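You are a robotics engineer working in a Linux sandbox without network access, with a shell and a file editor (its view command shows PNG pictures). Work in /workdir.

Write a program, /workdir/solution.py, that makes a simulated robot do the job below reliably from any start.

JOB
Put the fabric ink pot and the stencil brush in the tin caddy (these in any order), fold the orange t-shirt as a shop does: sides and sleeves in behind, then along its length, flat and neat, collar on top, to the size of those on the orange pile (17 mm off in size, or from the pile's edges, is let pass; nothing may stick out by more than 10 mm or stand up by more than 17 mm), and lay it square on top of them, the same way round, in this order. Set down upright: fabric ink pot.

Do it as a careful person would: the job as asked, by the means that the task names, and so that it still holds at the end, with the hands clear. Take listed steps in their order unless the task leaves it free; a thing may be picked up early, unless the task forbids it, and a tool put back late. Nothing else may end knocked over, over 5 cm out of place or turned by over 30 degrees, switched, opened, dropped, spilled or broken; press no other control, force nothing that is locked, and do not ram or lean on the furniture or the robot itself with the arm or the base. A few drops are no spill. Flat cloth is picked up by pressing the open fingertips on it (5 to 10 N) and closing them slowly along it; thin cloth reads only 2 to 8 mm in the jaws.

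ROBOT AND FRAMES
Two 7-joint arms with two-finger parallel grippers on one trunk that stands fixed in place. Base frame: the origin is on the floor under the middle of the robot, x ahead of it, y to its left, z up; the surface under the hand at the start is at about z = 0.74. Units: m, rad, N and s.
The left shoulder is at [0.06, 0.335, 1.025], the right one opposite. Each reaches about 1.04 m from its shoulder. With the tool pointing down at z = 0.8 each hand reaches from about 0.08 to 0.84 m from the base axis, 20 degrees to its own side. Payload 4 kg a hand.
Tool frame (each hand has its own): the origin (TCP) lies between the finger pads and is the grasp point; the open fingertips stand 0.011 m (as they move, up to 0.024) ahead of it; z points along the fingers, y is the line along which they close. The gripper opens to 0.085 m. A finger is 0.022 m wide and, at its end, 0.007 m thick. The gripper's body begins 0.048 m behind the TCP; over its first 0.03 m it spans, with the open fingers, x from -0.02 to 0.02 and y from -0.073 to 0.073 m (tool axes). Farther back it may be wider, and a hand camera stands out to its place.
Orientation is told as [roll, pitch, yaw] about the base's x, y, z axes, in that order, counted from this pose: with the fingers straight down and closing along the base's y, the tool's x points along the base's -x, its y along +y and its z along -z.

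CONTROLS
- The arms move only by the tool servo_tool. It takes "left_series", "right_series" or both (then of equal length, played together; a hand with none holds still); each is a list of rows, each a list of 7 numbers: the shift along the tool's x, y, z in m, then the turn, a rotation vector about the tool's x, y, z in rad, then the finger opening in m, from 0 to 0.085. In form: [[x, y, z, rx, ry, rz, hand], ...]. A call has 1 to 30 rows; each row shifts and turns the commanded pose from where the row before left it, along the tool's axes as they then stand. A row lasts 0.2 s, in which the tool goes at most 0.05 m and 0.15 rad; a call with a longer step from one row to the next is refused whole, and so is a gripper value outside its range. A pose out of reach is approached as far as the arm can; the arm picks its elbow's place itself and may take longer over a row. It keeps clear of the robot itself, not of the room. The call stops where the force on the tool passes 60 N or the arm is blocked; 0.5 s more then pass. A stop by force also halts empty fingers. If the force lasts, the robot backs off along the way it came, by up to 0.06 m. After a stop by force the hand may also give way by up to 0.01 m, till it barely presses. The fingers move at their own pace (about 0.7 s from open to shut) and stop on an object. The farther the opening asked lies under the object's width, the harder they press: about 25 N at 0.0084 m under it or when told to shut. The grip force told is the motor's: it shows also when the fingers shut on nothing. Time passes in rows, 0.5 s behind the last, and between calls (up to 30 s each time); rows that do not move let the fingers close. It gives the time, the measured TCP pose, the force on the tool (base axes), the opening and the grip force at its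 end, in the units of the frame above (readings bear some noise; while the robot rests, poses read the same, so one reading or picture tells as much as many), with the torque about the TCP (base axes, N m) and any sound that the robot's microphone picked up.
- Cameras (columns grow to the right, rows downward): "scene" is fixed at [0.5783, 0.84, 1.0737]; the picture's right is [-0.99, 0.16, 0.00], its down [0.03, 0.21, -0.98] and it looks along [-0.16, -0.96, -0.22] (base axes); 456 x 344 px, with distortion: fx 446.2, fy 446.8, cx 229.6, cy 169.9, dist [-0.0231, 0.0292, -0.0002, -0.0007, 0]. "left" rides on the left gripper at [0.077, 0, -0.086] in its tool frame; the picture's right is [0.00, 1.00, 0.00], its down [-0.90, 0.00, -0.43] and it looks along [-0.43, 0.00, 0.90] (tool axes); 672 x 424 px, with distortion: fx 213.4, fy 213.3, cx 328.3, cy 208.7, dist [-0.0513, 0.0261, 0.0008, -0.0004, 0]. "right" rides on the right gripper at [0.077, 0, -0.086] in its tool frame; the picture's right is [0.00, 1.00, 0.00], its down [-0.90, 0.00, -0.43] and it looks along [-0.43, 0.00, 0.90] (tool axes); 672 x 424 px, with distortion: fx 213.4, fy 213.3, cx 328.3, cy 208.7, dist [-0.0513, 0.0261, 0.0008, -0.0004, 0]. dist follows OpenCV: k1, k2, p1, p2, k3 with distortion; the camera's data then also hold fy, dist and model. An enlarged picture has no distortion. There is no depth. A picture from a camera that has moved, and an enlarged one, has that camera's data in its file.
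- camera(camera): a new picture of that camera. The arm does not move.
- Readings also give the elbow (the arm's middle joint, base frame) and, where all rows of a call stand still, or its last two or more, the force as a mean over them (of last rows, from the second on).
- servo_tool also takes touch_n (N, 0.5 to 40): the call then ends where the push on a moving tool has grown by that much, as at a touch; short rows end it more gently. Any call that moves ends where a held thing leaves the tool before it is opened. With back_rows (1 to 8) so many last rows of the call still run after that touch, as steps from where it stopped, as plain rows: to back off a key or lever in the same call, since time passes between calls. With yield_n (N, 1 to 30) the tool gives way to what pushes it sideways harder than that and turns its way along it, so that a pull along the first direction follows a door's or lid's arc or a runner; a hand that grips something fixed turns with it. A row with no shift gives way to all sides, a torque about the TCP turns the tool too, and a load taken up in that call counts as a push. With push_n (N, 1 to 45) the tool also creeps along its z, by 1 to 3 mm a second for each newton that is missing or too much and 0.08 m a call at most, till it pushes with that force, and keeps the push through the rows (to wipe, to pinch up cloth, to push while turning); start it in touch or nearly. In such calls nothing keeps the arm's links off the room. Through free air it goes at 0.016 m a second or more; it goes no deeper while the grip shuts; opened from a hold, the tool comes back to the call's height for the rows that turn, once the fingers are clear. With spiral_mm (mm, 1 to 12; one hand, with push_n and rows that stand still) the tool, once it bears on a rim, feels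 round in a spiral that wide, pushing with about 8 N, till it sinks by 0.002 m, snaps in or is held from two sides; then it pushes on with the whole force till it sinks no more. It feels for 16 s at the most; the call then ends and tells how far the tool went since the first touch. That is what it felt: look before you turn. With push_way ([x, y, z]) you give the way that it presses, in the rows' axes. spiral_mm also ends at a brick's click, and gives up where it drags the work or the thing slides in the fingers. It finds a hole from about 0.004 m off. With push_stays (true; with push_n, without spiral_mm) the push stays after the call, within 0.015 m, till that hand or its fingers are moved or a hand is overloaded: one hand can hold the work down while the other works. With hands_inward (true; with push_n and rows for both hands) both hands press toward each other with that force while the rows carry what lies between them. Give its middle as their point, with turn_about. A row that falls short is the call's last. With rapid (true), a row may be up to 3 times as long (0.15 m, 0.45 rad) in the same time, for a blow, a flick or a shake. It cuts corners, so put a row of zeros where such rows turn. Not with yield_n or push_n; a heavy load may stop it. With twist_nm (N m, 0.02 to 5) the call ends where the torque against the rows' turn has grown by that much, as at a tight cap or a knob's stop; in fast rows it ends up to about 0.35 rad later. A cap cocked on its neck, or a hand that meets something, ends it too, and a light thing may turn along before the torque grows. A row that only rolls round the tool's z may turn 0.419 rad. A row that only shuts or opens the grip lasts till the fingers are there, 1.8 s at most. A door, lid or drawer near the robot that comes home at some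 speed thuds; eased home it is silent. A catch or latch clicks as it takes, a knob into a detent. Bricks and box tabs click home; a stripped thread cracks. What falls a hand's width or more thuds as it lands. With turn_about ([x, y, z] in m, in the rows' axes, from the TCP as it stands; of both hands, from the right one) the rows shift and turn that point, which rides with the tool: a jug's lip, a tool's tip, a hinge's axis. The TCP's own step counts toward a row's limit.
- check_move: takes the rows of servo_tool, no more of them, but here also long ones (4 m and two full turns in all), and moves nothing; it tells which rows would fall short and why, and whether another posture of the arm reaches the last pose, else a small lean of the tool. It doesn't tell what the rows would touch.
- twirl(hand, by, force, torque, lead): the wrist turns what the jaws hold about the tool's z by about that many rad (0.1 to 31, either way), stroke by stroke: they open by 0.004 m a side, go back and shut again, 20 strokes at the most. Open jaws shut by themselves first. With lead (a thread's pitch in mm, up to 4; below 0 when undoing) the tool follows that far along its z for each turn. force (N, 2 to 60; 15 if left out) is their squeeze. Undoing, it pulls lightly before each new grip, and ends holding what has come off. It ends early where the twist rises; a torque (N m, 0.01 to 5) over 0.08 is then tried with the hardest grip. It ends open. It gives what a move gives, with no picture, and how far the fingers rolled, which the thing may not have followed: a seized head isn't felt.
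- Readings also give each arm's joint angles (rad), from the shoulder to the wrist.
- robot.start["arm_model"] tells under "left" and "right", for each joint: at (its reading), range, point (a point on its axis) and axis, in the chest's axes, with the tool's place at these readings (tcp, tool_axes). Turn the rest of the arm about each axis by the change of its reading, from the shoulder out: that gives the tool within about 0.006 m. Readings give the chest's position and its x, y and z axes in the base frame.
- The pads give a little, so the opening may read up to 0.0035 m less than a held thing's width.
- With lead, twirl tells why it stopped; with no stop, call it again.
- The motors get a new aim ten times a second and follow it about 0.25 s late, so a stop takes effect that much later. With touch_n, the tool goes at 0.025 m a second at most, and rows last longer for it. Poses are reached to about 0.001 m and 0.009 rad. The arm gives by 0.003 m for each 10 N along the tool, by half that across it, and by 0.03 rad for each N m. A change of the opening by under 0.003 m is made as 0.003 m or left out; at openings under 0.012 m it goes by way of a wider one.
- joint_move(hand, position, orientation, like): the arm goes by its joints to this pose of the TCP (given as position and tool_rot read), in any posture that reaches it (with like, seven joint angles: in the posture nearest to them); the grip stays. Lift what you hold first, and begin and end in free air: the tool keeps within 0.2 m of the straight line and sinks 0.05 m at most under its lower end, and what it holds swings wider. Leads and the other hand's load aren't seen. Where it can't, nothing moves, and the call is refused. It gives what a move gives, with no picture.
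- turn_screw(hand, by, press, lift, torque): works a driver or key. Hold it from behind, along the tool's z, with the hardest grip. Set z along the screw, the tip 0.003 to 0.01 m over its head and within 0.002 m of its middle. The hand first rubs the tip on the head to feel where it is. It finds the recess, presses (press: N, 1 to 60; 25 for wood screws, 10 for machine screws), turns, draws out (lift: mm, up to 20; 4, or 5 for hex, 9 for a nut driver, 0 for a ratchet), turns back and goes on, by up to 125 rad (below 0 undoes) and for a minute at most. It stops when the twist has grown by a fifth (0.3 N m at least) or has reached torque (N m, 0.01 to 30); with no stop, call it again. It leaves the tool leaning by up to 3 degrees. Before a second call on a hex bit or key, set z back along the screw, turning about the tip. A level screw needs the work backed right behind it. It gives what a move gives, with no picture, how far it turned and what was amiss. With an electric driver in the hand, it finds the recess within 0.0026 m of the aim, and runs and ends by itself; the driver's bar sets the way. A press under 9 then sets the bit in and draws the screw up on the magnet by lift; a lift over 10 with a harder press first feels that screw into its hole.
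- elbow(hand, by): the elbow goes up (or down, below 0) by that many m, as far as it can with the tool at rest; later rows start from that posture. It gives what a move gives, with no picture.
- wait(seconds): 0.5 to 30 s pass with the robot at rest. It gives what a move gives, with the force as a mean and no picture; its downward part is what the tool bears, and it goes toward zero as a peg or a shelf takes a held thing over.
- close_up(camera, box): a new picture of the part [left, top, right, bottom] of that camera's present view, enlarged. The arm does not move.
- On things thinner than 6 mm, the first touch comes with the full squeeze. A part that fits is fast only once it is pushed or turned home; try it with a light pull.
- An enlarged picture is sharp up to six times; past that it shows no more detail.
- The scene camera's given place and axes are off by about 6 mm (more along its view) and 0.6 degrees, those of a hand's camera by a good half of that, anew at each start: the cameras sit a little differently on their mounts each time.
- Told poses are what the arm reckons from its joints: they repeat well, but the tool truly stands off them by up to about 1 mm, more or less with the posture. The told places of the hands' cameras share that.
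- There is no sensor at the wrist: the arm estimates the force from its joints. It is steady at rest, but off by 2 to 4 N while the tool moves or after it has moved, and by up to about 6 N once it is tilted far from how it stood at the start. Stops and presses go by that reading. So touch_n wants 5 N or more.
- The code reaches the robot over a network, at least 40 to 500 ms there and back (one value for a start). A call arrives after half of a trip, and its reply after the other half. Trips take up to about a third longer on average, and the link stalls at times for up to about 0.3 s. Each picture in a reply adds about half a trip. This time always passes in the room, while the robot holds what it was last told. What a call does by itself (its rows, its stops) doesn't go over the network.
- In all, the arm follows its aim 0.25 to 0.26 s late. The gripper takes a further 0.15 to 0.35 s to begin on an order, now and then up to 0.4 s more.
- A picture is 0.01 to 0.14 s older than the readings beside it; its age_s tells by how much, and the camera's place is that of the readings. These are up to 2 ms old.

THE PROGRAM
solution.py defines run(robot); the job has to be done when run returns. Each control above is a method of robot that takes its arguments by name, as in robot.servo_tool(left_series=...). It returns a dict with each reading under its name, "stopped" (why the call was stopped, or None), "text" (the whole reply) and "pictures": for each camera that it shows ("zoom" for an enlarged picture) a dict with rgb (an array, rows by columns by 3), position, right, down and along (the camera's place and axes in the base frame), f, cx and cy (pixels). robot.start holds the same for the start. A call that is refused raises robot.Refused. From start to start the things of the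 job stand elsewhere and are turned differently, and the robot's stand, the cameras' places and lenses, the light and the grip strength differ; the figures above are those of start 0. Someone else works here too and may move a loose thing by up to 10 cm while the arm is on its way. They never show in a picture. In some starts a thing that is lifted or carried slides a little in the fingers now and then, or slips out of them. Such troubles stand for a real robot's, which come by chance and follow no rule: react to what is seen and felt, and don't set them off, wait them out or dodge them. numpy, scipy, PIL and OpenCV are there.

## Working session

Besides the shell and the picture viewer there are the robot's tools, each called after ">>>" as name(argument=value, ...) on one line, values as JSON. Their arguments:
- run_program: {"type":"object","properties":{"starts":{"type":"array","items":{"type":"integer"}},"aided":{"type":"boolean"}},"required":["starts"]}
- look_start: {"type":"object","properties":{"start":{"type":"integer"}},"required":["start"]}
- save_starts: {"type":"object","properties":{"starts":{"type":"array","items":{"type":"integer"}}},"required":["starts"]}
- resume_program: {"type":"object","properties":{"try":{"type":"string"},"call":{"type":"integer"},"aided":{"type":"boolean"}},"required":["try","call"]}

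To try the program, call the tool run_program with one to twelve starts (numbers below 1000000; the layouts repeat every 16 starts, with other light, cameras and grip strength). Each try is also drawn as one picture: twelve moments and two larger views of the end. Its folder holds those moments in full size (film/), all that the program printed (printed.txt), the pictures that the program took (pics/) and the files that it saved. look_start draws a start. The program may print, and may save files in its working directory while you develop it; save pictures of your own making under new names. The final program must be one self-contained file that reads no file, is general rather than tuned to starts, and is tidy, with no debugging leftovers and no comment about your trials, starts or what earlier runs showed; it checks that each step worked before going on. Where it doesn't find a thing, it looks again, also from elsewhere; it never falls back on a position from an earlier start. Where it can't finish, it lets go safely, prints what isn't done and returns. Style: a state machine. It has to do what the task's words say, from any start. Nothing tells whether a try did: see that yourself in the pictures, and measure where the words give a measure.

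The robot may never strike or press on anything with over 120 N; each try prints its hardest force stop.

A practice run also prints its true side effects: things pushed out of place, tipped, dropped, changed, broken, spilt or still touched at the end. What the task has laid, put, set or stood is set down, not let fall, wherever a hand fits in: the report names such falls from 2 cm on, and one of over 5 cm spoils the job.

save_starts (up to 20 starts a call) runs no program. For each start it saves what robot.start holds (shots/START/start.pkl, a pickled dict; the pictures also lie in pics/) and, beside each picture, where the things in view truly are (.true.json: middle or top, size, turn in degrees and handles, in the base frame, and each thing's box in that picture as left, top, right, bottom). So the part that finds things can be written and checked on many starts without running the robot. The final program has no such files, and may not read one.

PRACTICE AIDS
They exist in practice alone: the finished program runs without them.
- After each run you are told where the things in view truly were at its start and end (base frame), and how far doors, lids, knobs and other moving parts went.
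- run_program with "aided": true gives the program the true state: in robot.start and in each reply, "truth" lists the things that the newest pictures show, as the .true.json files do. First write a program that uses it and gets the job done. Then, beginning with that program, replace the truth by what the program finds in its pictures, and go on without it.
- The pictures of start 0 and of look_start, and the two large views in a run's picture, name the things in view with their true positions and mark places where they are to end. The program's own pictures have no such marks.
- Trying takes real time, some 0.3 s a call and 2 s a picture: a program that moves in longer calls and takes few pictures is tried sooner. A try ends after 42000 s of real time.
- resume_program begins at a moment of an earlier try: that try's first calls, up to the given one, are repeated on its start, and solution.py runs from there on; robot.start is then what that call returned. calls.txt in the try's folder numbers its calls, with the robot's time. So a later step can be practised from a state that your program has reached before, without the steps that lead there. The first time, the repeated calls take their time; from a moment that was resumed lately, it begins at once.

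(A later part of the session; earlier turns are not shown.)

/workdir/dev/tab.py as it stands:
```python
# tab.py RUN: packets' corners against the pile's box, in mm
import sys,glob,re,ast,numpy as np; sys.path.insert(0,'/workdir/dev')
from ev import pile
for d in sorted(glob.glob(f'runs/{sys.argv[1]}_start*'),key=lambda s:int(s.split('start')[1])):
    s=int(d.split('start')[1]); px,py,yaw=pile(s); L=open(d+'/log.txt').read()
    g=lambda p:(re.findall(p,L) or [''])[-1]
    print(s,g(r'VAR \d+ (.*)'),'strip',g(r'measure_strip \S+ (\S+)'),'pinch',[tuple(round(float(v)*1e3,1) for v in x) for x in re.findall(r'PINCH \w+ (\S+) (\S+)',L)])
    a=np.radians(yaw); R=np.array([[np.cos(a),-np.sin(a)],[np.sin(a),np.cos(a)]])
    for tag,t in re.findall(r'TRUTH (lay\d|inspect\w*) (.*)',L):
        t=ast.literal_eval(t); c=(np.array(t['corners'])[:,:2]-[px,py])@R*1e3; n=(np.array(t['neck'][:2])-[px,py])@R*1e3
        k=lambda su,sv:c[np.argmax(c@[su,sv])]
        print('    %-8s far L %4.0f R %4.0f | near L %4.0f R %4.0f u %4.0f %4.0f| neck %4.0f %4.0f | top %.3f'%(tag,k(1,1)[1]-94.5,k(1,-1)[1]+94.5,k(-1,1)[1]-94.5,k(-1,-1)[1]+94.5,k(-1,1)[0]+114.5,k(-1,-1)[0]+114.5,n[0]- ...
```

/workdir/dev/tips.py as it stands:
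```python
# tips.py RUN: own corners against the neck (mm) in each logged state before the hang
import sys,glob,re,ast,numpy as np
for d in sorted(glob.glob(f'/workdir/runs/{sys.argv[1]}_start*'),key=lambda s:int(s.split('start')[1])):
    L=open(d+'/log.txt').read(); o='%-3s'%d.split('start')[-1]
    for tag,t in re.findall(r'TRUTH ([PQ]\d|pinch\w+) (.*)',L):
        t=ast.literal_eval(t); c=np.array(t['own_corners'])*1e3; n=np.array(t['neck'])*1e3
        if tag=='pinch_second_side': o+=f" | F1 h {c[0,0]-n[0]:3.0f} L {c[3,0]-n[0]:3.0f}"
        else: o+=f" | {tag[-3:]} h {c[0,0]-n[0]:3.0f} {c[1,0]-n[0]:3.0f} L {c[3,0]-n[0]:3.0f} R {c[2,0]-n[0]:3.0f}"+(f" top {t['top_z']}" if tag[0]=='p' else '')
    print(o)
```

>>> run_program(starts=[0,1,2,3,4,5,6,8,10,11,13,14], aided=true)

```text
start 0: the program ran to its end; ended at 268 s after 100 calls; force stops 0; side effects: none; picture: runs/021_start0/film.png
truly, at the start (base frame, m): fabric ink pot middle [0.51, -0.214, 0.766], turned -98.0 degrees; tin caddy top [0.735, -0.365, 0.743], turned -90.0 degrees; stencil brush middle [0.545, 0.254, 0.787], turned -113.0 degrees; orange t-shirt middle [0.646, -0.005, 0.742], its own corners (two of the hem, then the upper outer ends) [[0.415, 0.161, 0.742], [0.415, -0.172, 0.742], [0.761, -0.258, 0.743], [0.761, 0.247, 0.743]], the middle of its top edge [0.849, -0.005, 0.742], 100% lying open; folded orange t-shirt middle [0.536, -0.36, 0.771], turned -89.0 degrees; folded orange t-shirt middle [0.535, -0.368, 0.75], turned -91.0 degrees; tin caddy middle [0.735, -0.365, 0.755], turned -90.0 degrees
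truly, at the end (base frame, m): fabric ink pot middle [0.756, -0.398, 0.77], turned 171.0 degrees; tin caddy top [0.735, -0.365, 0.743], turned -90.0 degrees; stencil brush middle [0.76, -0.328, 0.791], turned -164.0 degrees; orange t-shirt middle [0.521, -0.365, 0.796], its own corners (two of the hem, then the upper outer ends) [[0.597, -0.308, 0.791], [0.59, -0.402, 0.79], [0.583, -0.333, 0.807], [0.577, -0.362, 0.798]], the middle of its top edge [0.637, -0.351, 0.783], 31% lying open; folded orange t-shirt middle [0.536, -0.36, 0.771], turned -89.0 degrees; folded orange t-shirt middle [0.535, -0.368, 0.75], turned -91.0 degrees; tin caddy middle [0.735, -0.365, 0.755], turned -90.0 degrees
The job is done.

start 1: the program ran to its end; ended at 259 s after 97 calls; force stops 0; side effects: none; picture: runs/021_start1/film.png
truly, at the start (base frame, m): fabric ink pot middle [0.573, -0.209, 0.766], turned -89.0 degrees; tin caddy top [0.735, -0.365, 0.743], turned -90.0 degrees; stencil brush middle [0.595, 0.273, 0.787], turned -57.0 degrees; orange t-shirt middle [0.646, -0.005, 0.742], its own corners (two of the hem, then the upper outer ends) [[0.415, 0.161, 0.742], [0.415, -0.172, 0.742], [0.761, -0.258, 0.743], [0.761, 0.247, 0.743]], the middle of its top edge [0.849, -0.005, 0.742], 100% lying open; folded orange t-shirt middle [0.536, -0.36, 0.771], turned -89.0 degrees; folded orange t-shirt middle [0.535, -0.368, 0.75], turned -91.0 degrees; checked napkin middle [0.607, 0.469, 0.76], its own corners [[0.706, 0.527, 0.741], [0.653, 0.406, 0.741], [0.652, 0.416, 0.756], [0.493, 0.545, 0.741]], 28% lying open; tin caddy middle [0.735, -0.365, 0.755], turned -90.0 degrees
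truly, at the end (base frame, m): fabric ink pot middle [0.754, -0.395, 0.77], turned 179.0 degrees; tin caddy top [0.735, -0.365, 0.743], turned -90.0 degrees; stencil brush middle [0.758, -0.324, 0.791], turned -106.0 degrees; orange t-shirt middle [0.519, -0.362, 0.795], its own corners (two of the hem, then the upper outer ends) [[0.577, -0.277, 0.784], [0.602, -0.425, 0.786], [0.564, -0.348, 0.792], [0.558, -0.352, 0.786]], the middle of its top edge [0.642, -0.361, 0.783], 33% lying open; folded orange t-shirt middle [0.536, -0.36, 0.771], turned -89.0 degrees; folded orange t-shirt middle [0.535, -0.368, 0.75], turned -91.0 degrees; tin caddy middle [0.735, -0.365, 0.755], turned -90.0 degrees
The job is done.

start 2: the program ran to its end; ended at 259 s after 98 calls; force stops 0; side effects: none; picture: runs/021_start2/film.png
truly, at the start (base frame, m): fabric ink pot middle [0.564, -0.206, 0.766], turned -87.0 degrees; tin caddy top [0.735, -0.365, 0.743], turned -90.0 degrees; stencil brush middle [0.5, 0.181, 0.787], turned -96.0 degrees; orange t-shirt middle [0.646, -0.005, 0.742], its own corners (two of the hem, then the upper outer ends) [[0.415, 0.162, 0.742], [0.415, -0.171, 0.742], [0.761, -0.257, 0.743], [0.761, 0.247, 0.743]], the middle of its top edge [0.849, -0.005, 0.742], 100% lying open; folded orange t-shirt middle [0.536, -0.36, 0.771], turned -89.0 degrees; folded orange t-shirt middle [0.535, -0.368, 0.75], turned -91.0 degrees; tin caddy middle [0.735, -0.365, 0.755], turned -90.0 degrees
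truly, at the end (base frame, m): fabric ink pot middle [0.756, -0.398, 0.77], turned -176.0 degrees; tin caddy top [0.735, -0.365, 0.743], turned -90.0 degrees; stencil brush middle [0.759, -0.328, 0.791], turned -146.0 degrees; orange t-shirt middle [0.524, -0.365, 0.795], its own corners (two of the hem, then the upper outer ends) [[0.586, -0.266, 0.783], [0.596, -0.417, 0.786], [0.595, -0.347, 0.792], [0.578, -0.363, 0.786]], the middle of its top edge [0.642, -0.368, 0.783], 31% lying open; folded orange t-shirt middle [0.536, -0.36, 0.771], turned -89.0 degrees; folded orange t-shirt middle [0.535, -0.368, 0.75], turned -91.0 degrees; tin caddy middle [0.735, -0.365, 0.755], turned -90.0 degrees
inspect: the t-shirt stands out over the pile
Not done: lay it square on the pile.

start 3: the program ran to its end; ended at 279 s after 114 calls; force stops 0; side effects: none; picture: runs/021_start3/film.png
truly, at the start (base frame, m): fabric ink pot middle [0.559, -0.208, 0.766], turned -77.0 degrees; tin caddy top [0.735, -0.365, 0.743], turned -90.0 degrees; stencil brush middle [0.562, 0.296, 0.752], turned 133.0 degrees; orange t-shirt middle [0.646, -0.005, 0.742], its own corners (two of the hem, then the upper outer ends) [[0.415, 0.162, 0.742], [0.415, -0.171, 0.742], [0.761, -0.257, 0.743], [0.761, 0.247, 0.743]], the middle of its top edge [0.849, -0.005, 0.742], 100% lying open; folded orange t-shirt middle [0.536, -0.36, 0.771], turned -89.0 degrees; folded orange t-shirt middle [0.535, -0.368, 0.75], turned -91.0 degrees; tin caddy middle [0.735, -0.365, 0.755], turned -90.0 degrees; checked napkin middle [0.607, 0.469, 0.76], its own corners [[0.706, 0.527, 0.741], [0.652, 0.406, 0.741], [0.652, 0.416, 0.756], [0.493, 0.545, 0.741]], 28%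 lying open
truly, at the end (base frame, m): fabric ink pot middle [0.761, -0.399, 0.77], turned -166.0 degrees; tin caddy top [0.735, -0.365, 0.743], turned -90.0 degrees; stencil brush middle [0.736, -0.331, 0.756], turned -52.0 degrees; orange t-shirt middle [0.526, -0.363, 0.797], its own corners (two of the hem, then the upper outer ends) [[0.574, -0.294, 0.784], [0.612, -0.403, 0.791], [0.58, -0.35, 0.785], [0.553, -0.357, 0.795]], the middle of its top edge [0.649, -0.355, 0.783], 31% lying open; folded orange t-shirt middle [0.536, -0.36, 0.771], turned -89.0 degrees; folded orange t-shirt middle [0.535, -0.368, 0.75], turned -91.0 degrees; tin caddy middle [0.735, -0.365, 0.755], turned -90.0 degrees
The job is done.

start 4: the program ran to its end; ended at 249 s after 98 calls; force stops 0; side effects: none; picture: runs/021_start4/film.png
truly, at the start (base frame, m): fabric ink pot middle [0.505, -0.214, 0.766], turned -80.0 degrees; tin caddy top [0.735, -0.365, 0.743], turned -90.0 degrees; stencil brush middle [0.465, 0.197, 0.787], turned -119.0 degrees; orange t-shirt middle [0.646, -0.005, 0.742], its own corners (two of the hem, then the upper outer ends) [[0.415, 0.161, 0.742], [0.415, -0.172, 0.742], [0.761, -0.258, 0.743], [0.761, 0.247, 0.743]], the middle of its top edge [0.849, -0.005, 0.742], 100% lying open; folded orange t-shirt middle [0.536, -0.36, 0.771], turned -89.0 degrees; folded orange t-shirt middle [0.535, -0.368, 0.75], turned -91.0 degrees; tin caddy middle [0.735, -0.365, 0.755], turned -90.0 degrees
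truly, at the end (base frame, m): fabric ink pot middle [0.753, -0.398, 0.77], turned -171.0 degrees; tin caddy top [0.735, -0.365, 0.743], turned -90.0 degrees; stencil brush middle [0.76, -0.328, 0.791], turned -172.0 degrees; orange t-shirt middle [0.527, -0.368, 0.796], its own corners (two of the hem, then the upper outer ends) [[0.587, -0.287, 0.786], [0.598, -0.403, 0.785], [0.585, -0.345, 0.786], [0.559, -0.349, 0.793]], the middle of its top edge [0.646, -0.368, 0.783], 32% lying open; folded orange t-shirt middle [0.536, -0.36, 0.771], turned -89.0 degrees; folded orange t-shirt middle [0.535, -0.368, 0.75], turned -91.0 degrees; tin caddy middle [0.735, -0.365, 0.755], turned -90.0 degrees
inspect: the t-shirt stands out over the pile
Not done: lay it square on the pile.

start 5: the program ran to its end; ended at 247 s after 98 calls; force stops 0; side effects: none; picture: runs/021_start5/film.png
truly, at the start (base frame, m): fabric ink pot middle [0.499, -0.257, 0.766], turned -91.0 degrees; tin caddy top [0.735, -0.415, 0.743], turned -90.0 degrees; stencil brush middle [0.542, 0.18, 0.787], turned -120.0 degrees; orange t-shirt middle [0.646, -0.055, 0.742], its own corners (two of the hem, then the upper outer ends) [[0.415, 0.111, 0.742], [0.415, -0.222, 0.742], [0.761, -0.308, 0.743], [0.761, 0.197, 0.743]], the middle of its top edge [0.849, -0.055, 0.742], 100% lying open; folded orange t-shirt middle [0.536, -0.41, 0.771], turned -89.0 degrees; folded orange t-shirt middle [0.535, -0.418, 0.75], turned -91.0 degrees; tin caddy middle [0.735, -0.415, 0.755], turned -90.0 degrees
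truly, at the end (base frame, m): fabric ink pot middle [0.758, -0.446, 0.77], turned 179.0 degrees; tin caddy top [0.735, -0.415, 0.743], turned -90.0 degrees; stencil brush middle [0.76, -0.376, 0.791], turned -167.0 degrees; orange t-shirt middle [0.526, -0.414, 0.796], its own corners (two of the hem, then the upper outer ends) [[0.586, -0.345, 0.793], [0.605, -0.455, 0.796], [0.57, -0.411, 0.796], [0.562, -0.402, 0.792]], the middle of its top edge [0.643, -0.412, 0.783], 32% lying open; folded orange t-shirt middle [0.536, -0.41, 0.771], turned -89.0 degrees; folded orange t-shirt middle [0.535, -0.418, 0.75], turned -91.0 degrees; tin caddy middle [0.735, -0.415, 0.755], turned -90.0 degrees
inspect: the t-shirt stands out over the pile
Not done: lay it square on the pile.

start 6: the program ran to its end; ended at 295 s after 100 calls; force stops 0; side effects: none; picture: runs/021_start6/film.png
truly, at the start (base frame, m): fabric ink pot middle [0.48, -0.205, 0.766], turned -82.0 degrees; tin caddy top [0.735, -0.365, 0.743], turned -90.0 degrees; stencil brush middle [0.587, 0.258, 0.787], turned -116.0 degrees; orange t-shirt middle [0.646, -0.005, 0.742], its own corners (two of the hem, then the upper outer ends) [[0.415, 0.162, 0.742], [0.415, -0.171, 0.742], [0.761, -0.257, 0.743], [0.761, 0.247, 0.743]], the middle of its top edge [0.849, -0.005, 0.742], 100% lying open; folded orange t-shirt middle [0.536, -0.36, 0.771], turned -89.0 degrees; folded orange t-shirt middle [0.535, -0.368, 0.75], turned -91.0 degrees; tin caddy middle [0.735, -0.365, 0.755], turned -90.0 degrees; checked napkin middle [0.607, 0.469, 0.76], its own corners [[0.706, 0.527, 0.741], [0.652, 0.406, 0.741], [0.652, 0.416, 0.756], [0.493, 0.545, 0.741]], 28%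 lying open
truly, at the end (base frame, m): fabric ink pot middle [0.756, -0.397, 0.77], turned -172.0 degrees; tin caddy top [0.735, -0.365, 0.743], turned -90.0 degrees; stencil brush middle [0.758, -0.328, 0.791], turned -165.0 degrees; orange t-shirt middle [0.519, -0.365, 0.796], its own corners (two of the hem, then the upper outer ends) [[0.582, -0.285, 0.794], [0.582, -0.406, 0.787], [0.58, -0.348, 0.788], [0.569, -0.333, 0.787]], the middle of its top edge [0.638, -0.36, 0.783], 31% lying open; folded orange t-shirt middle [0.536, -0.36, 0.771], turned -89.0 degrees; folded orange t-shirt middle [0.535, -0.368, 0.75], turned -91.0 degrees; tin caddy middle [0.735, -0.365, 0.755], turned -90.0 degrees; checked napkin middle [0.607, 0.469, 0.76], its own corners [[0.706, 0.527, 0.741], [0.652, 0.406, 0.741], [0.652, 0.416, 0.756], [0.493, 0.545, 0.741]], 28% lying open
The job is done.

start 8: the program ran to its end; ended at 312 s after 114 calls; force stops 0; side effects: none; picture: runs/021_start8/film.png
truly, at the start (base frame, m): fabric ink pot middle [0.526, -0.217, 0.766], turned -81.0 degrees; tin caddy top [0.735, -0.365, 0.743], turned -90.0 degrees; stencil brush middle [0.608, 0.306, 0.752], turned 137.0 degrees; orange t-shirt middle [0.646, -0.005, 0.742], its own corners (two of the hem, then the upper outer ends) [[0.415, 0.161, 0.742], [0.415, -0.172, 0.742], [0.761, -0.258, 0.743], [0.761, 0.247, 0.743]], the middle of its top edge [0.849, -0.005, 0.742], 100% lying open; folded orange t-shirt middle [0.53, -0.359, 0.771], turned -90.0 degrees; folded orange t-shirt middle [0.528, -0.368, 0.75], turned -93.0 degrees; tin caddy middle [0.735, -0.365, 0.755], turned -90.0 degrees
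truly, at the end (base frame, m): fabric ink pot middle [0.756, -0.401, 0.77], turned -171.0 degrees; tin caddy top [0.735, -0.365, 0.743], turned -90.0 degrees; stencil brush middle [0.735, -0.332, 0.756], turned 129.0 degrees; orange t-shirt middle [0.521, -0.365, 0.794], its own corners (two of the hem, then the upper outer ends) [[0.616, -0.309, 0.788], [0.59, -0.404, 0.793], [0.584, -0.342, 0.797], [0.58, -0.365, 0.79]], the middle of its top edge [0.637, -0.369, 0.783], 31% lying open; folded orange t-shirt middle [0.53, -0.359, 0.771], turned -90.0 degrees; folded orange t-shirt middle [0.528, -0.368, 0.75], turned -93.0 degrees; tin caddy middle [0.735, -0.365, 0.755], turned -90.0 degrees; checked napkin middle [0.607, 0.469, 0.76], its own corners [[0.706, 0.527, 0.741], [0.653, 0.406, 0.741], [0.652, 0.416, 0.756], [0.493, 0.545, 0.741]], 28% lying open
The job is done.

start 10: the program ran to its end; ended at 301 s after 101 calls; force stops 0; side effects: none; picture: runs/021_start10/film.png
truly, at the start (base frame, m): fabric ink pot middle [0.493, -0.269, 0.766], turned -91.0 degrees; tin caddy top [0.735, -0.415, 0.743], turned -90.0 degrees; stencil brush middle [0.478, 0.168, 0.787], turned -58.0 degrees; orange t-shirt middle [0.646, -0.055, 0.742], its own corners (two of the hem, then the upper outer ends) [[0.415, 0.112, 0.742], [0.415, -0.221, 0.742], [0.761, -0.307, 0.743], [0.761, 0.197, 0.743]], the middle of its top edge [0.849, -0.055, 0.742], 100% lying open; folded orange t-shirt middle [0.536, -0.41, 0.771], turned -89.0 degrees; folded orange t-shirt middle [0.535, -0.418, 0.75], turned -91.0 degrees; tin caddy middle [0.735, -0.415, 0.755], turned -90.0 degrees
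truly, at the end (base frame, m): fabric ink pot middle [0.754, -0.449, 0.77], turned 178.0 degrees; tin caddy top [0.735, -0.415, 0.743], turned -90.0 degrees; stencil brush middle [0.76, -0.38, 0.791], turned -108.0 degrees; orange t-shirt middle [0.519, -0.421, 0.795], its own corners (two of the hem, then the upper outer ends) [[0.59, -0.321, 0.788], [0.589, -0.458, 0.792], [0.583, -0.394, 0.789], [0.553, -0.414, 0.801]], the middle of its top edge [0.641, -0.418, 0.783], 31% lying open; folded orange t-shirt middle [0.536, -0.41, 0.771], turned -89.0 degrees; folded orange t-shirt middle [0.535, -0.418, 0.75], turned -91.0 degrees; tin caddy middle [0.735, -0.415, 0.755], turned -90.0 degrees; checked napkin middle [0.607, 0.419, 0.76], its own corners [[0.706, 0.477, 0.741], [0.652, 0.356, 0.741], [0.652, 0.366, 0.756], [0.493, 0.495, 0.741]], 28% lying open
inspect: the t-shirt stands out over the pile
Not done: lay it square on the pile.

start 11: the program ran to its end; ended at 244 s after 98 calls; force stops 0; side effects: none; picture: runs/021_start11/film.png
truly, at the start (base frame, m): fabric ink pot middle [0.54, -0.206, 0.766], turned -71.0 degrees; tin caddy top [0.735, -0.365, 0.743], turned -90.0 degrees; stencil brush middle [0.565, 0.238, 0.787], turned -105.0 degrees; orange t-shirt middle [0.646, -0.005, 0.742], its own corners (two of the hem, then the upper outer ends) [[0.415, 0.161, 0.742], [0.415, -0.172, 0.742], [0.761, -0.258, 0.743], [0.761, 0.247, 0.743]], the middle of its top edge [0.849, -0.005, 0.742], 100% lying open; folded orange t-shirt middle [0.536, -0.36, 0.771], turned -89.0 degrees; folded orange t-shirt middle [0.535, -0.368, 0.75], turned -91.0 degrees; tin caddy middle [0.735, -0.365, 0.755], turned -90.0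 degrees; checked napkin middle [0.607, 0.469, 0.76], its own corners [[0.706, 0.527, 0.741], [0.653, 0.406, 0.741], [0.652, 0.416, 0.756], [0.493, 0.545, 0.741]], 28% lying open
truly, at the end (base frame, m): fabric ink pot middle [0.756, -0.398, 0.77], turned -162.0 degrees; tin caddy top [0.735, -0.365, 0.743], turned -90.0 degrees; stencil brush middle [0.76, -0.328, 0.791], turned -154.0 degrees; orange t-shirt middle [0.528, -0.366, 0.796], its own corners (two of the hem, then the upper outer ends) [[0.614, -0.288, 0.787], [0.602, -0.415, 0.789], [0.586, -0.342, 0.793], [0.575, -0.356, 0.788]], the middle of its top edge [0.645, -0.367, 0.783], 31% lying open; folded orange t-shirt middle [0.536, -0.36, 0.771], turned -89.0 degrees; folded orange t-shirt middle [0.535, -0.368, 0.75], turned -91.0 degrees; tin caddy middle [0.735, -0.365, 0.755], turned -90.0 degrees
inspect: the t-shirt stands out over the pile
Not done: lay it square on the pile.

start 13: the program ran to its end; ended at 288 s after 118 calls; force stops 0; side effects: none; picture: runs/021_start13/film.png
truly, at the start (base frame, m): fabric ink pot middle [0.578, -0.208, 0.766], turned -85.0 degrees; tin caddy top [0.785, -0.365, 0.743], turned -90.0 degrees; stencil brush middle [0.535, 0.266, 0.752], turned -17.0 degrees; orange t-shirt middle [0.696, -0.005, 0.742], its own corners (two of the hem, then the upper outer ends) [[0.465, 0.162, 0.742], [0.465, -0.171, 0.742], [0.811, -0.257, 0.743], [0.811, 0.247, 0.743]], the middle of its top edge [0.899, -0.005, 0.742], 100% lying open; folded orange t-shirt middle [0.586, -0.36, 0.771], turned -89.0 degrees; folded orange t-shirt middle [0.585, -0.368, 0.75], turned -91.0 degrees; checked napkin middle [0.657, 0.469, 0.76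], its own corners [[0.756, 0.527, 0.741], [0.702, 0.406, 0.741], [0.702, 0.416, 0.756], [0.543, 0.545, 0.741]], 28% lying open
truly, at the end (base frame, m): fabric ink pot middle [0.802, -0.402, 0.77], turned 179.0 degrees; tin caddy top [0.785, -0.365, 0.743], turned -90.0 degrees; stencil brush middle [0.787, -0.331, 0.756], turned -50.0 degrees; orange t-shirt middle [0.576, -0.376, 0.794], its own corners (two of the hem, then the upper outer ends) [[0.671, -0.309, 0.79], [0.645, -0.413, 0.786], [0.637, -0.357, 0.796], [0.634, -0.362, 0.787]], the middle of its top edge [0.693, -0.39, 0.783], 32% lying open; folded orange t-shirt middle [0.586, -0.36, 0.771], turned -89.0 degrees; folded orange t-shirt middle [0.585, -0.368, 0.75], turned -91.0 degrees; tin caddy middle [0.785, -0.365, 0.755], turned -90.0 degrees; checked napkin middle [0.657, 0.469, 0.76], its own corners [[0.756, 0.527, 0.741], [0.702, 0.406, 0.741], [0.702, 0.416, 0.756], [0.543, 0.545, 0.741]], 28% lying open
inspect: the t-shirt stands out over the pile
Not done: lay it square on the pile.

start 14: the program ran to its end; ended at 316 s after 115 calls; force stops 0; side effects: none; picture: runs/021_start14/film.png
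truly, at the start (base frame, m): fabric ink pot middle [0.481, -0.212, 0.766], turned -94.0 degrees; tin caddy top [0.735, -0.365, 0.743], turned -90.0 degrees; stencil brush middle [0.523, 0.214, 0.752], turned 153.0 degrees; orange t-shirt middle [0.646, -0.005, 0.742], its own corners (two of the hem, then the upper outer ends) [[0.415, 0.161, 0.742], [0.415, -0.172, 0.742], [0.761, -0.258, 0.743], [0.761, 0.247, 0.743]], the middle of its top edge [0.849, -0.005, 0.742], 100% lying open; folded orange t-shirt middle [0.536, -0.36, 0.771], turned -89.0 degrees; folded orange t-shirt middle [0.535, -0.368, 0.75], turned -91.0 degrees; tin caddy middle [0.735, -0.365, 0.755], turned -90.0 degrees
truly, at the end (base frame, m): fabric ink pot middle [0.763, -0.4, 0.77], turned 177.0 degrees; tin caddy top [0.735, -0.365, 0.743], turned -90.0 degrees; stencil brush middle [0.735, -0.33, 0.756], turned 128.0 degrees; orange t-shirt middle [0.528, -0.364, 0.795], its own corners (two of the hem, then the upper outer ends) [[0.619, -0.319, 0.789], [0.601, -0.423, 0.787], [0.594, -0.344, 0.795], [0.59, -0.359, 0.786]], the middle of its top edge [0.647, -0.365, 0.783], 32% lying open; folded orange t-shirt middle [0.536, -0.36, 0.771], turned -89.0 degrees; folded orange t-shirt middle [0.535, -0.368, 0.75], turned -91.0 degrees; tin caddy middle [0.735, -0.365, 0.755], turned -90.0 degrees; checked napkin middle [0.607, 0.469, 0.76], its own corners [[0.706, 0.527, 0.741], [0.653, 0.406, 0.741], [0.652, 0.416, 0.756], [0.493, 0.545, 0.741]], 28% lying open
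inspect: the t-shirt stands out over the pile
Not done: lay it square on the pile.
```

```bash
cd /workdir; python3 dev/tips.py 021 | cut -c1-110; python3 dev/tab.py 021; grep -h SPREAD runs/021_start*/log.txt | sed 's/np.float64//g' | cut -c1-140 | head -4; grep -c "push_n" runs/021_start*/log.txt | tr '\n' ' '; python3 dev/ev.py 021 0
```

```text
0   | F1 h -40 L  47 | dle h -39  59 L  49 R -29 top 0.762 | hed h -50  66 L  53 R -24 top 0.773
1   | F1 h -44 L  38 | dle h -53  53 L  34 R -36 top 0.762 | hed h -61  61 L  36 R -35 top 0.772
2   | F1 h -59 L  37 | dle h -69  26 L  31 R -49 top 0.765 | hed h -75  42 L  33 R -47 top 0.77
3   | F1 h -45 L  46 | dle h -49  52 L  43 R -30 top 0.764 | hed h -51  54 L  46 R -25 top 0.773
4   | F1 h -58 L  45 | dle h -65  34 L  38 R -45 top 0.761 | hed h -68  42 L  38 R -44 top 0.772
5   | F1 h -44 L  46 | dle h -55  56 L  37 R -41 top 0.761 | hed h -56  63 L  39 R -39 top 0.767
6   | F1 h -46 L  43 | dle h -56  65 L  37 R -39 top 0.761 | hed h -67  69 L  38 R -35 top 0.776
8   | F1 h -48 L  31 | dle h -49  42 L  35 R -46 top 0.759 | hed h -52  41 L  42 R -43 top 0.768
10  | F1 h -51 L  40 | dle h -58  40 L  34 R -44 top 0.76 | hed h -75  46 L  41 R -37 top 0.781
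11  | F1 h -44 L  40 | dle h -55  51 L  34 R -48 top 0.761 | hed h -67  45 L  32 R -50 top 0.766
13  | F1 h -49 L  36 | dle h -57  35 L  30 R -44 top 0.764 | hed h -82  43 L  25 R -48 top 0.777
14  | F1 h -34 L  42 | dle h -43  55 L  46 R -40 top 0.762 | hed h -46  56 L  44 R -42 top 0.77
0 (0.062, -0.064, 0.025) strip 0.4353x0.1927 pinch [(4.7, 4.0), (4.3, 5.0), (6.8, 6.8)]
    inspect  far L   13 R   -9 | near L  -12 R   -5 u    3    3| neck  -13    7 | top 0.819
1 (0.07, -0.07, 0.02) strip 0.4341x0.1894 pinch [(4.4, 5.1), (4.1, 4.1), (7.5, 7.1)]
    inspect  far L    9 R    1 | near L  -15 R   -9 u   -2    3| neck   -9   -3 | top 0.820
2 (0.07, -0.07, 0.028) strip 0.4418x0.1910 pinch [(5.3, 3.6), (4.8, 4.8), (8.0, 7.7)]
    inspect  far L   19 R   -5 | near L   -7 R  -11 u    9    9| neck   -9  -10 | top 0.820
3 (0.07, -0.07, 0.02) strip 0.4360x0.1958 pinch [(4.5, 4.0), (5.1, 4.0), (7.2, 8.3)]
    inspect  far L    4 R  -11 | near L  -12 R   -4 u    9    9| neck   -1    3 | top 0.828
4 (0.07, -0.07, 0.028) strip 0.4382x0.1925 pinch [(4.0, 4.4), (7.7, 4.0), (6.8, 7.9)]
    inspect  far L    9 R  -22 | near L   -7 R  -10 u   13    5| neck   -5  -10 | top 0.820
5 (0.07, -0.07, 0.028) strip 0.4358x0.1945 pinch [(4.4, 3.6), (4.0, 4.0), (6.4, 7.2)]
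    inspect  far L   14 R   -7 | near L   -9 R   -7 u    8    8| neck   -8   -4 | top 0.819
6 (0.062, -0.064, 0.025) strip 0.4348x0.2012 pinch [(4.0, 3.6), (4.8, 4.0), (7.6, 6.8)]
    inspect  far L   -6 R  -15 | near L   -5 R   -2 u    8    1| neck  -13   -2 | top 0.819
8 (0.062, -0.064, 0.018) strip 0.4350x0.1909 pinch [(4.4, 4.8), (4.4, 4.8), (6.5, 6.5)]
    inspect  far L   12 R  -14 | near L   -8 R   -7 u   12   -2| neck   -8  -10 | top 0.815
10 (0.062, -0.064, 0.025) strip 0.4414x0.1974 pinch [(4.3, 4.9), (7.6, 4.3), (7.6, 6.8)]
    inspect  far L   -5 R  -18 | near L  -21 R   -6 u   -5   -4| neck  -10  -10 | top 0.822
11 (0.062, -0.064, 0.018) strip 0.4359x0.1938 pinch [(4.8, 4.0), (4.4, 4.4), (6.4, 7.2)]
    inspect  far L    3 R  -16 | near L  -11 R  -10 u    9    6| neck   -6   -9 | top 0.817
13 (0.062, -0.064, 0.018) strip 0.4361x0.1948 pinch [(4.3, 5.1), (3.9, 3.5), (5.9, 7.4)]
    inspect  far L   -3 R    9 | near L   -8 R   -9 u   16   -3| neck   -8  -32 | top 0.816
14 (0.07, -0.07, 0.02) strip 0.4362x0.1922 pinch [(4.4, 3.2), (3.2, 3.6), (6.4, 6.0)]
    inspect  far L    8 R  -20 | near L   -8 R   -1 u    9   -0| neck   -4   -7 | top 0.819
    SPREAD {'left': (0.05319829427775926), 'right': (-0.06844445796756783)} [(-0.00044653234323284777), (0.0004840677568389609)]
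    SPREAD {'left': (0.05688443854900767), 'right': (-0.0745607061892293)} [(-0.0028479267849560157), (0.00220358618460425)]
    SPREAD {'left': (0.052679334541732), 'right': (-0.06808024050915142)} [(1.3236469387890516e-05), (0.0010679032095475347)]
    SPREAD {'left': (0.051015359761372364), 'right': (-0.0696507844555514)} [(-0.001387525690108805), (-0.00018936809411823014)]
runs/021_start0/log.txt:6 runs/021_start1/log.txt:4 runs/021_start10/log.txt:6 runs/021_start11/log.txt:4 runs/021_start13/log.txt:6 runs/021_start14/log.txt:4 runs/021_start2/log.txt:4 runs/021_start3/log.txt:4 runs/021_start4/log.txt:4 runs/021_start5/log.txt:4 runs/021_start6/log.txt:6 runs/021_start8/log.txt:4 
```

View /workdir/tmp/m.png

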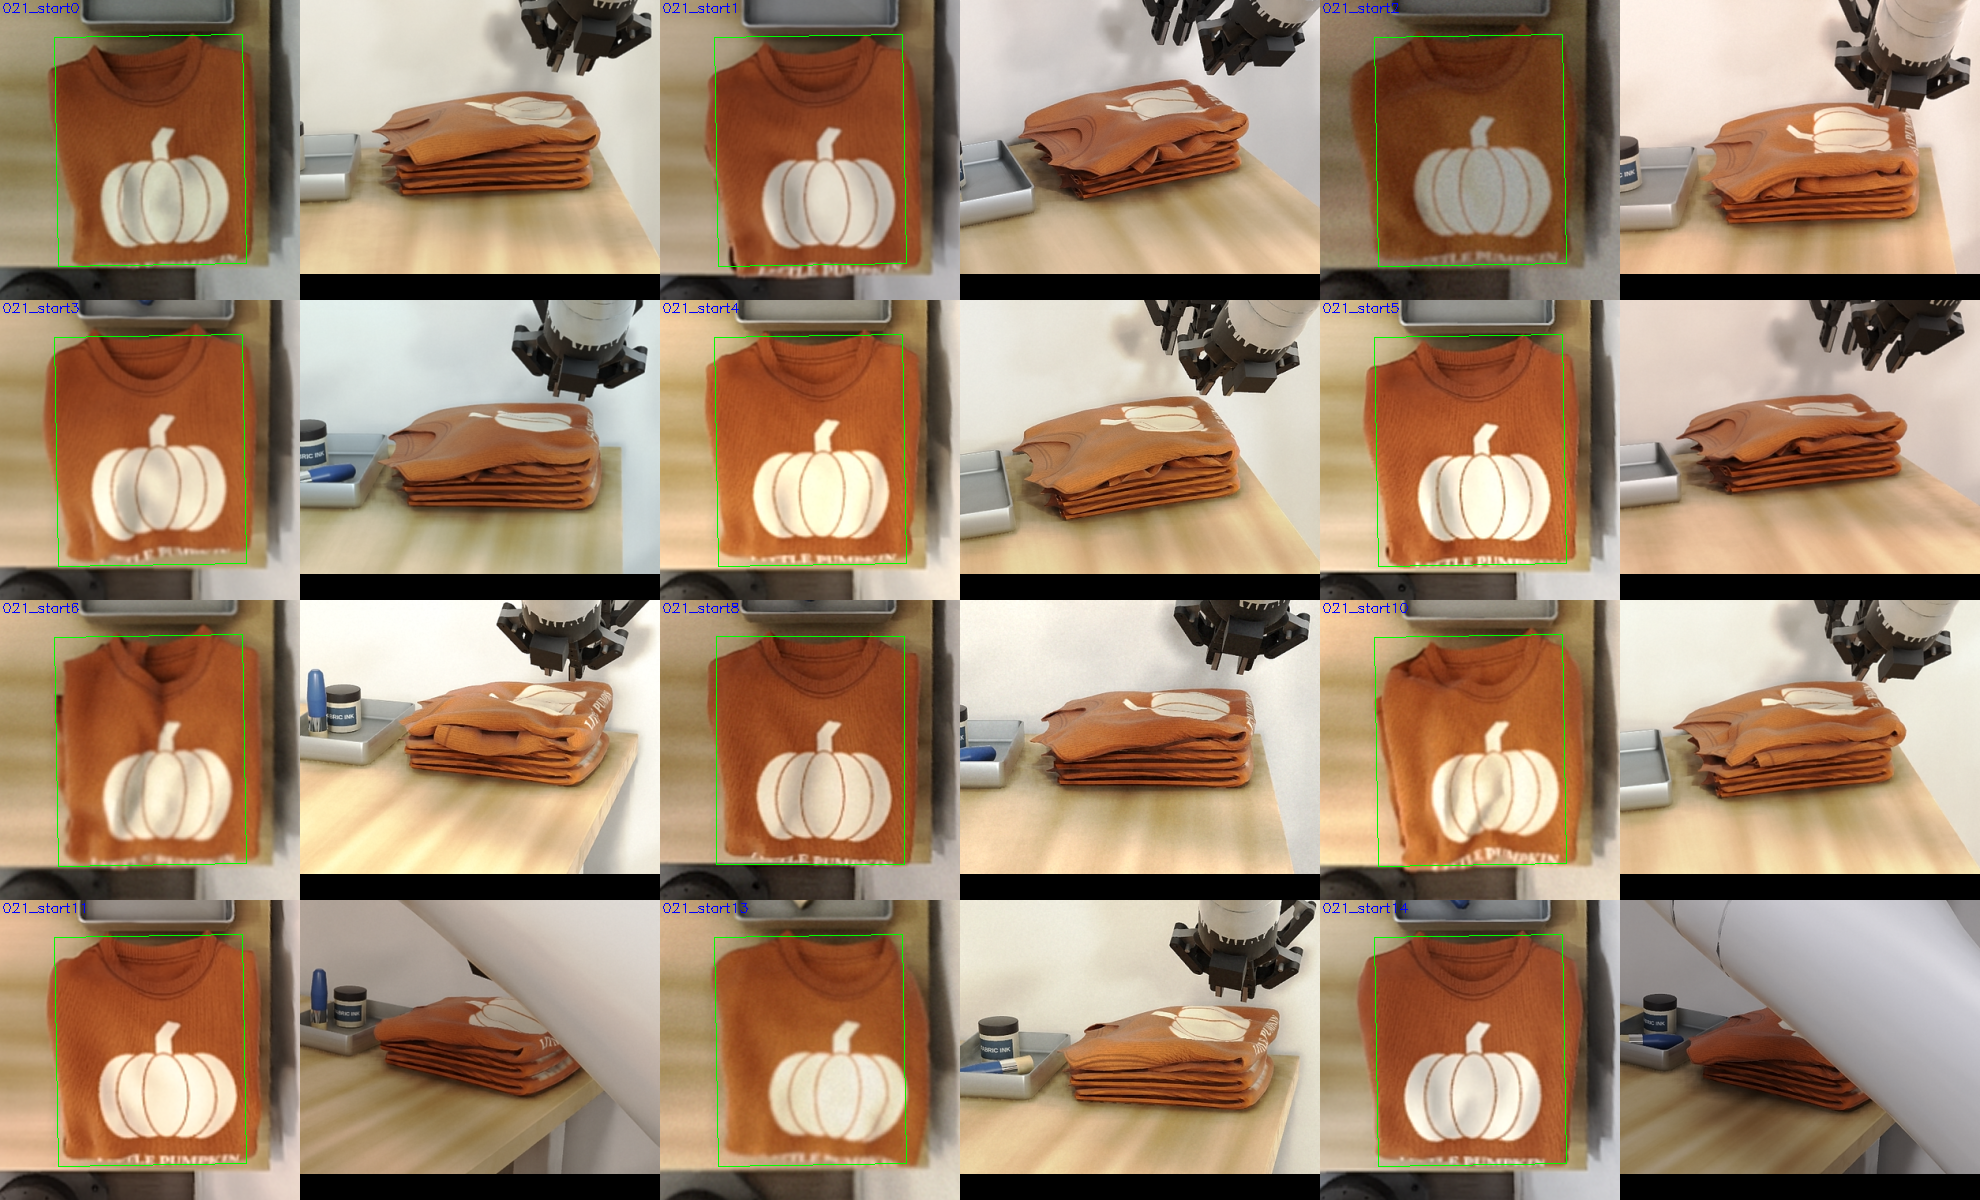

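```bash
cd /workdir; ls; wc -l src/*.py
```

```text
build.sh
dev
pics
runs
shots
solution.py
src
start0
tmp
   85 src/p1_base.py
  187 src/p2_view.py
  213 src/p3_find.py
  166 src/p4_arms.py
  458 src/p5_job.py
 1109 total
```

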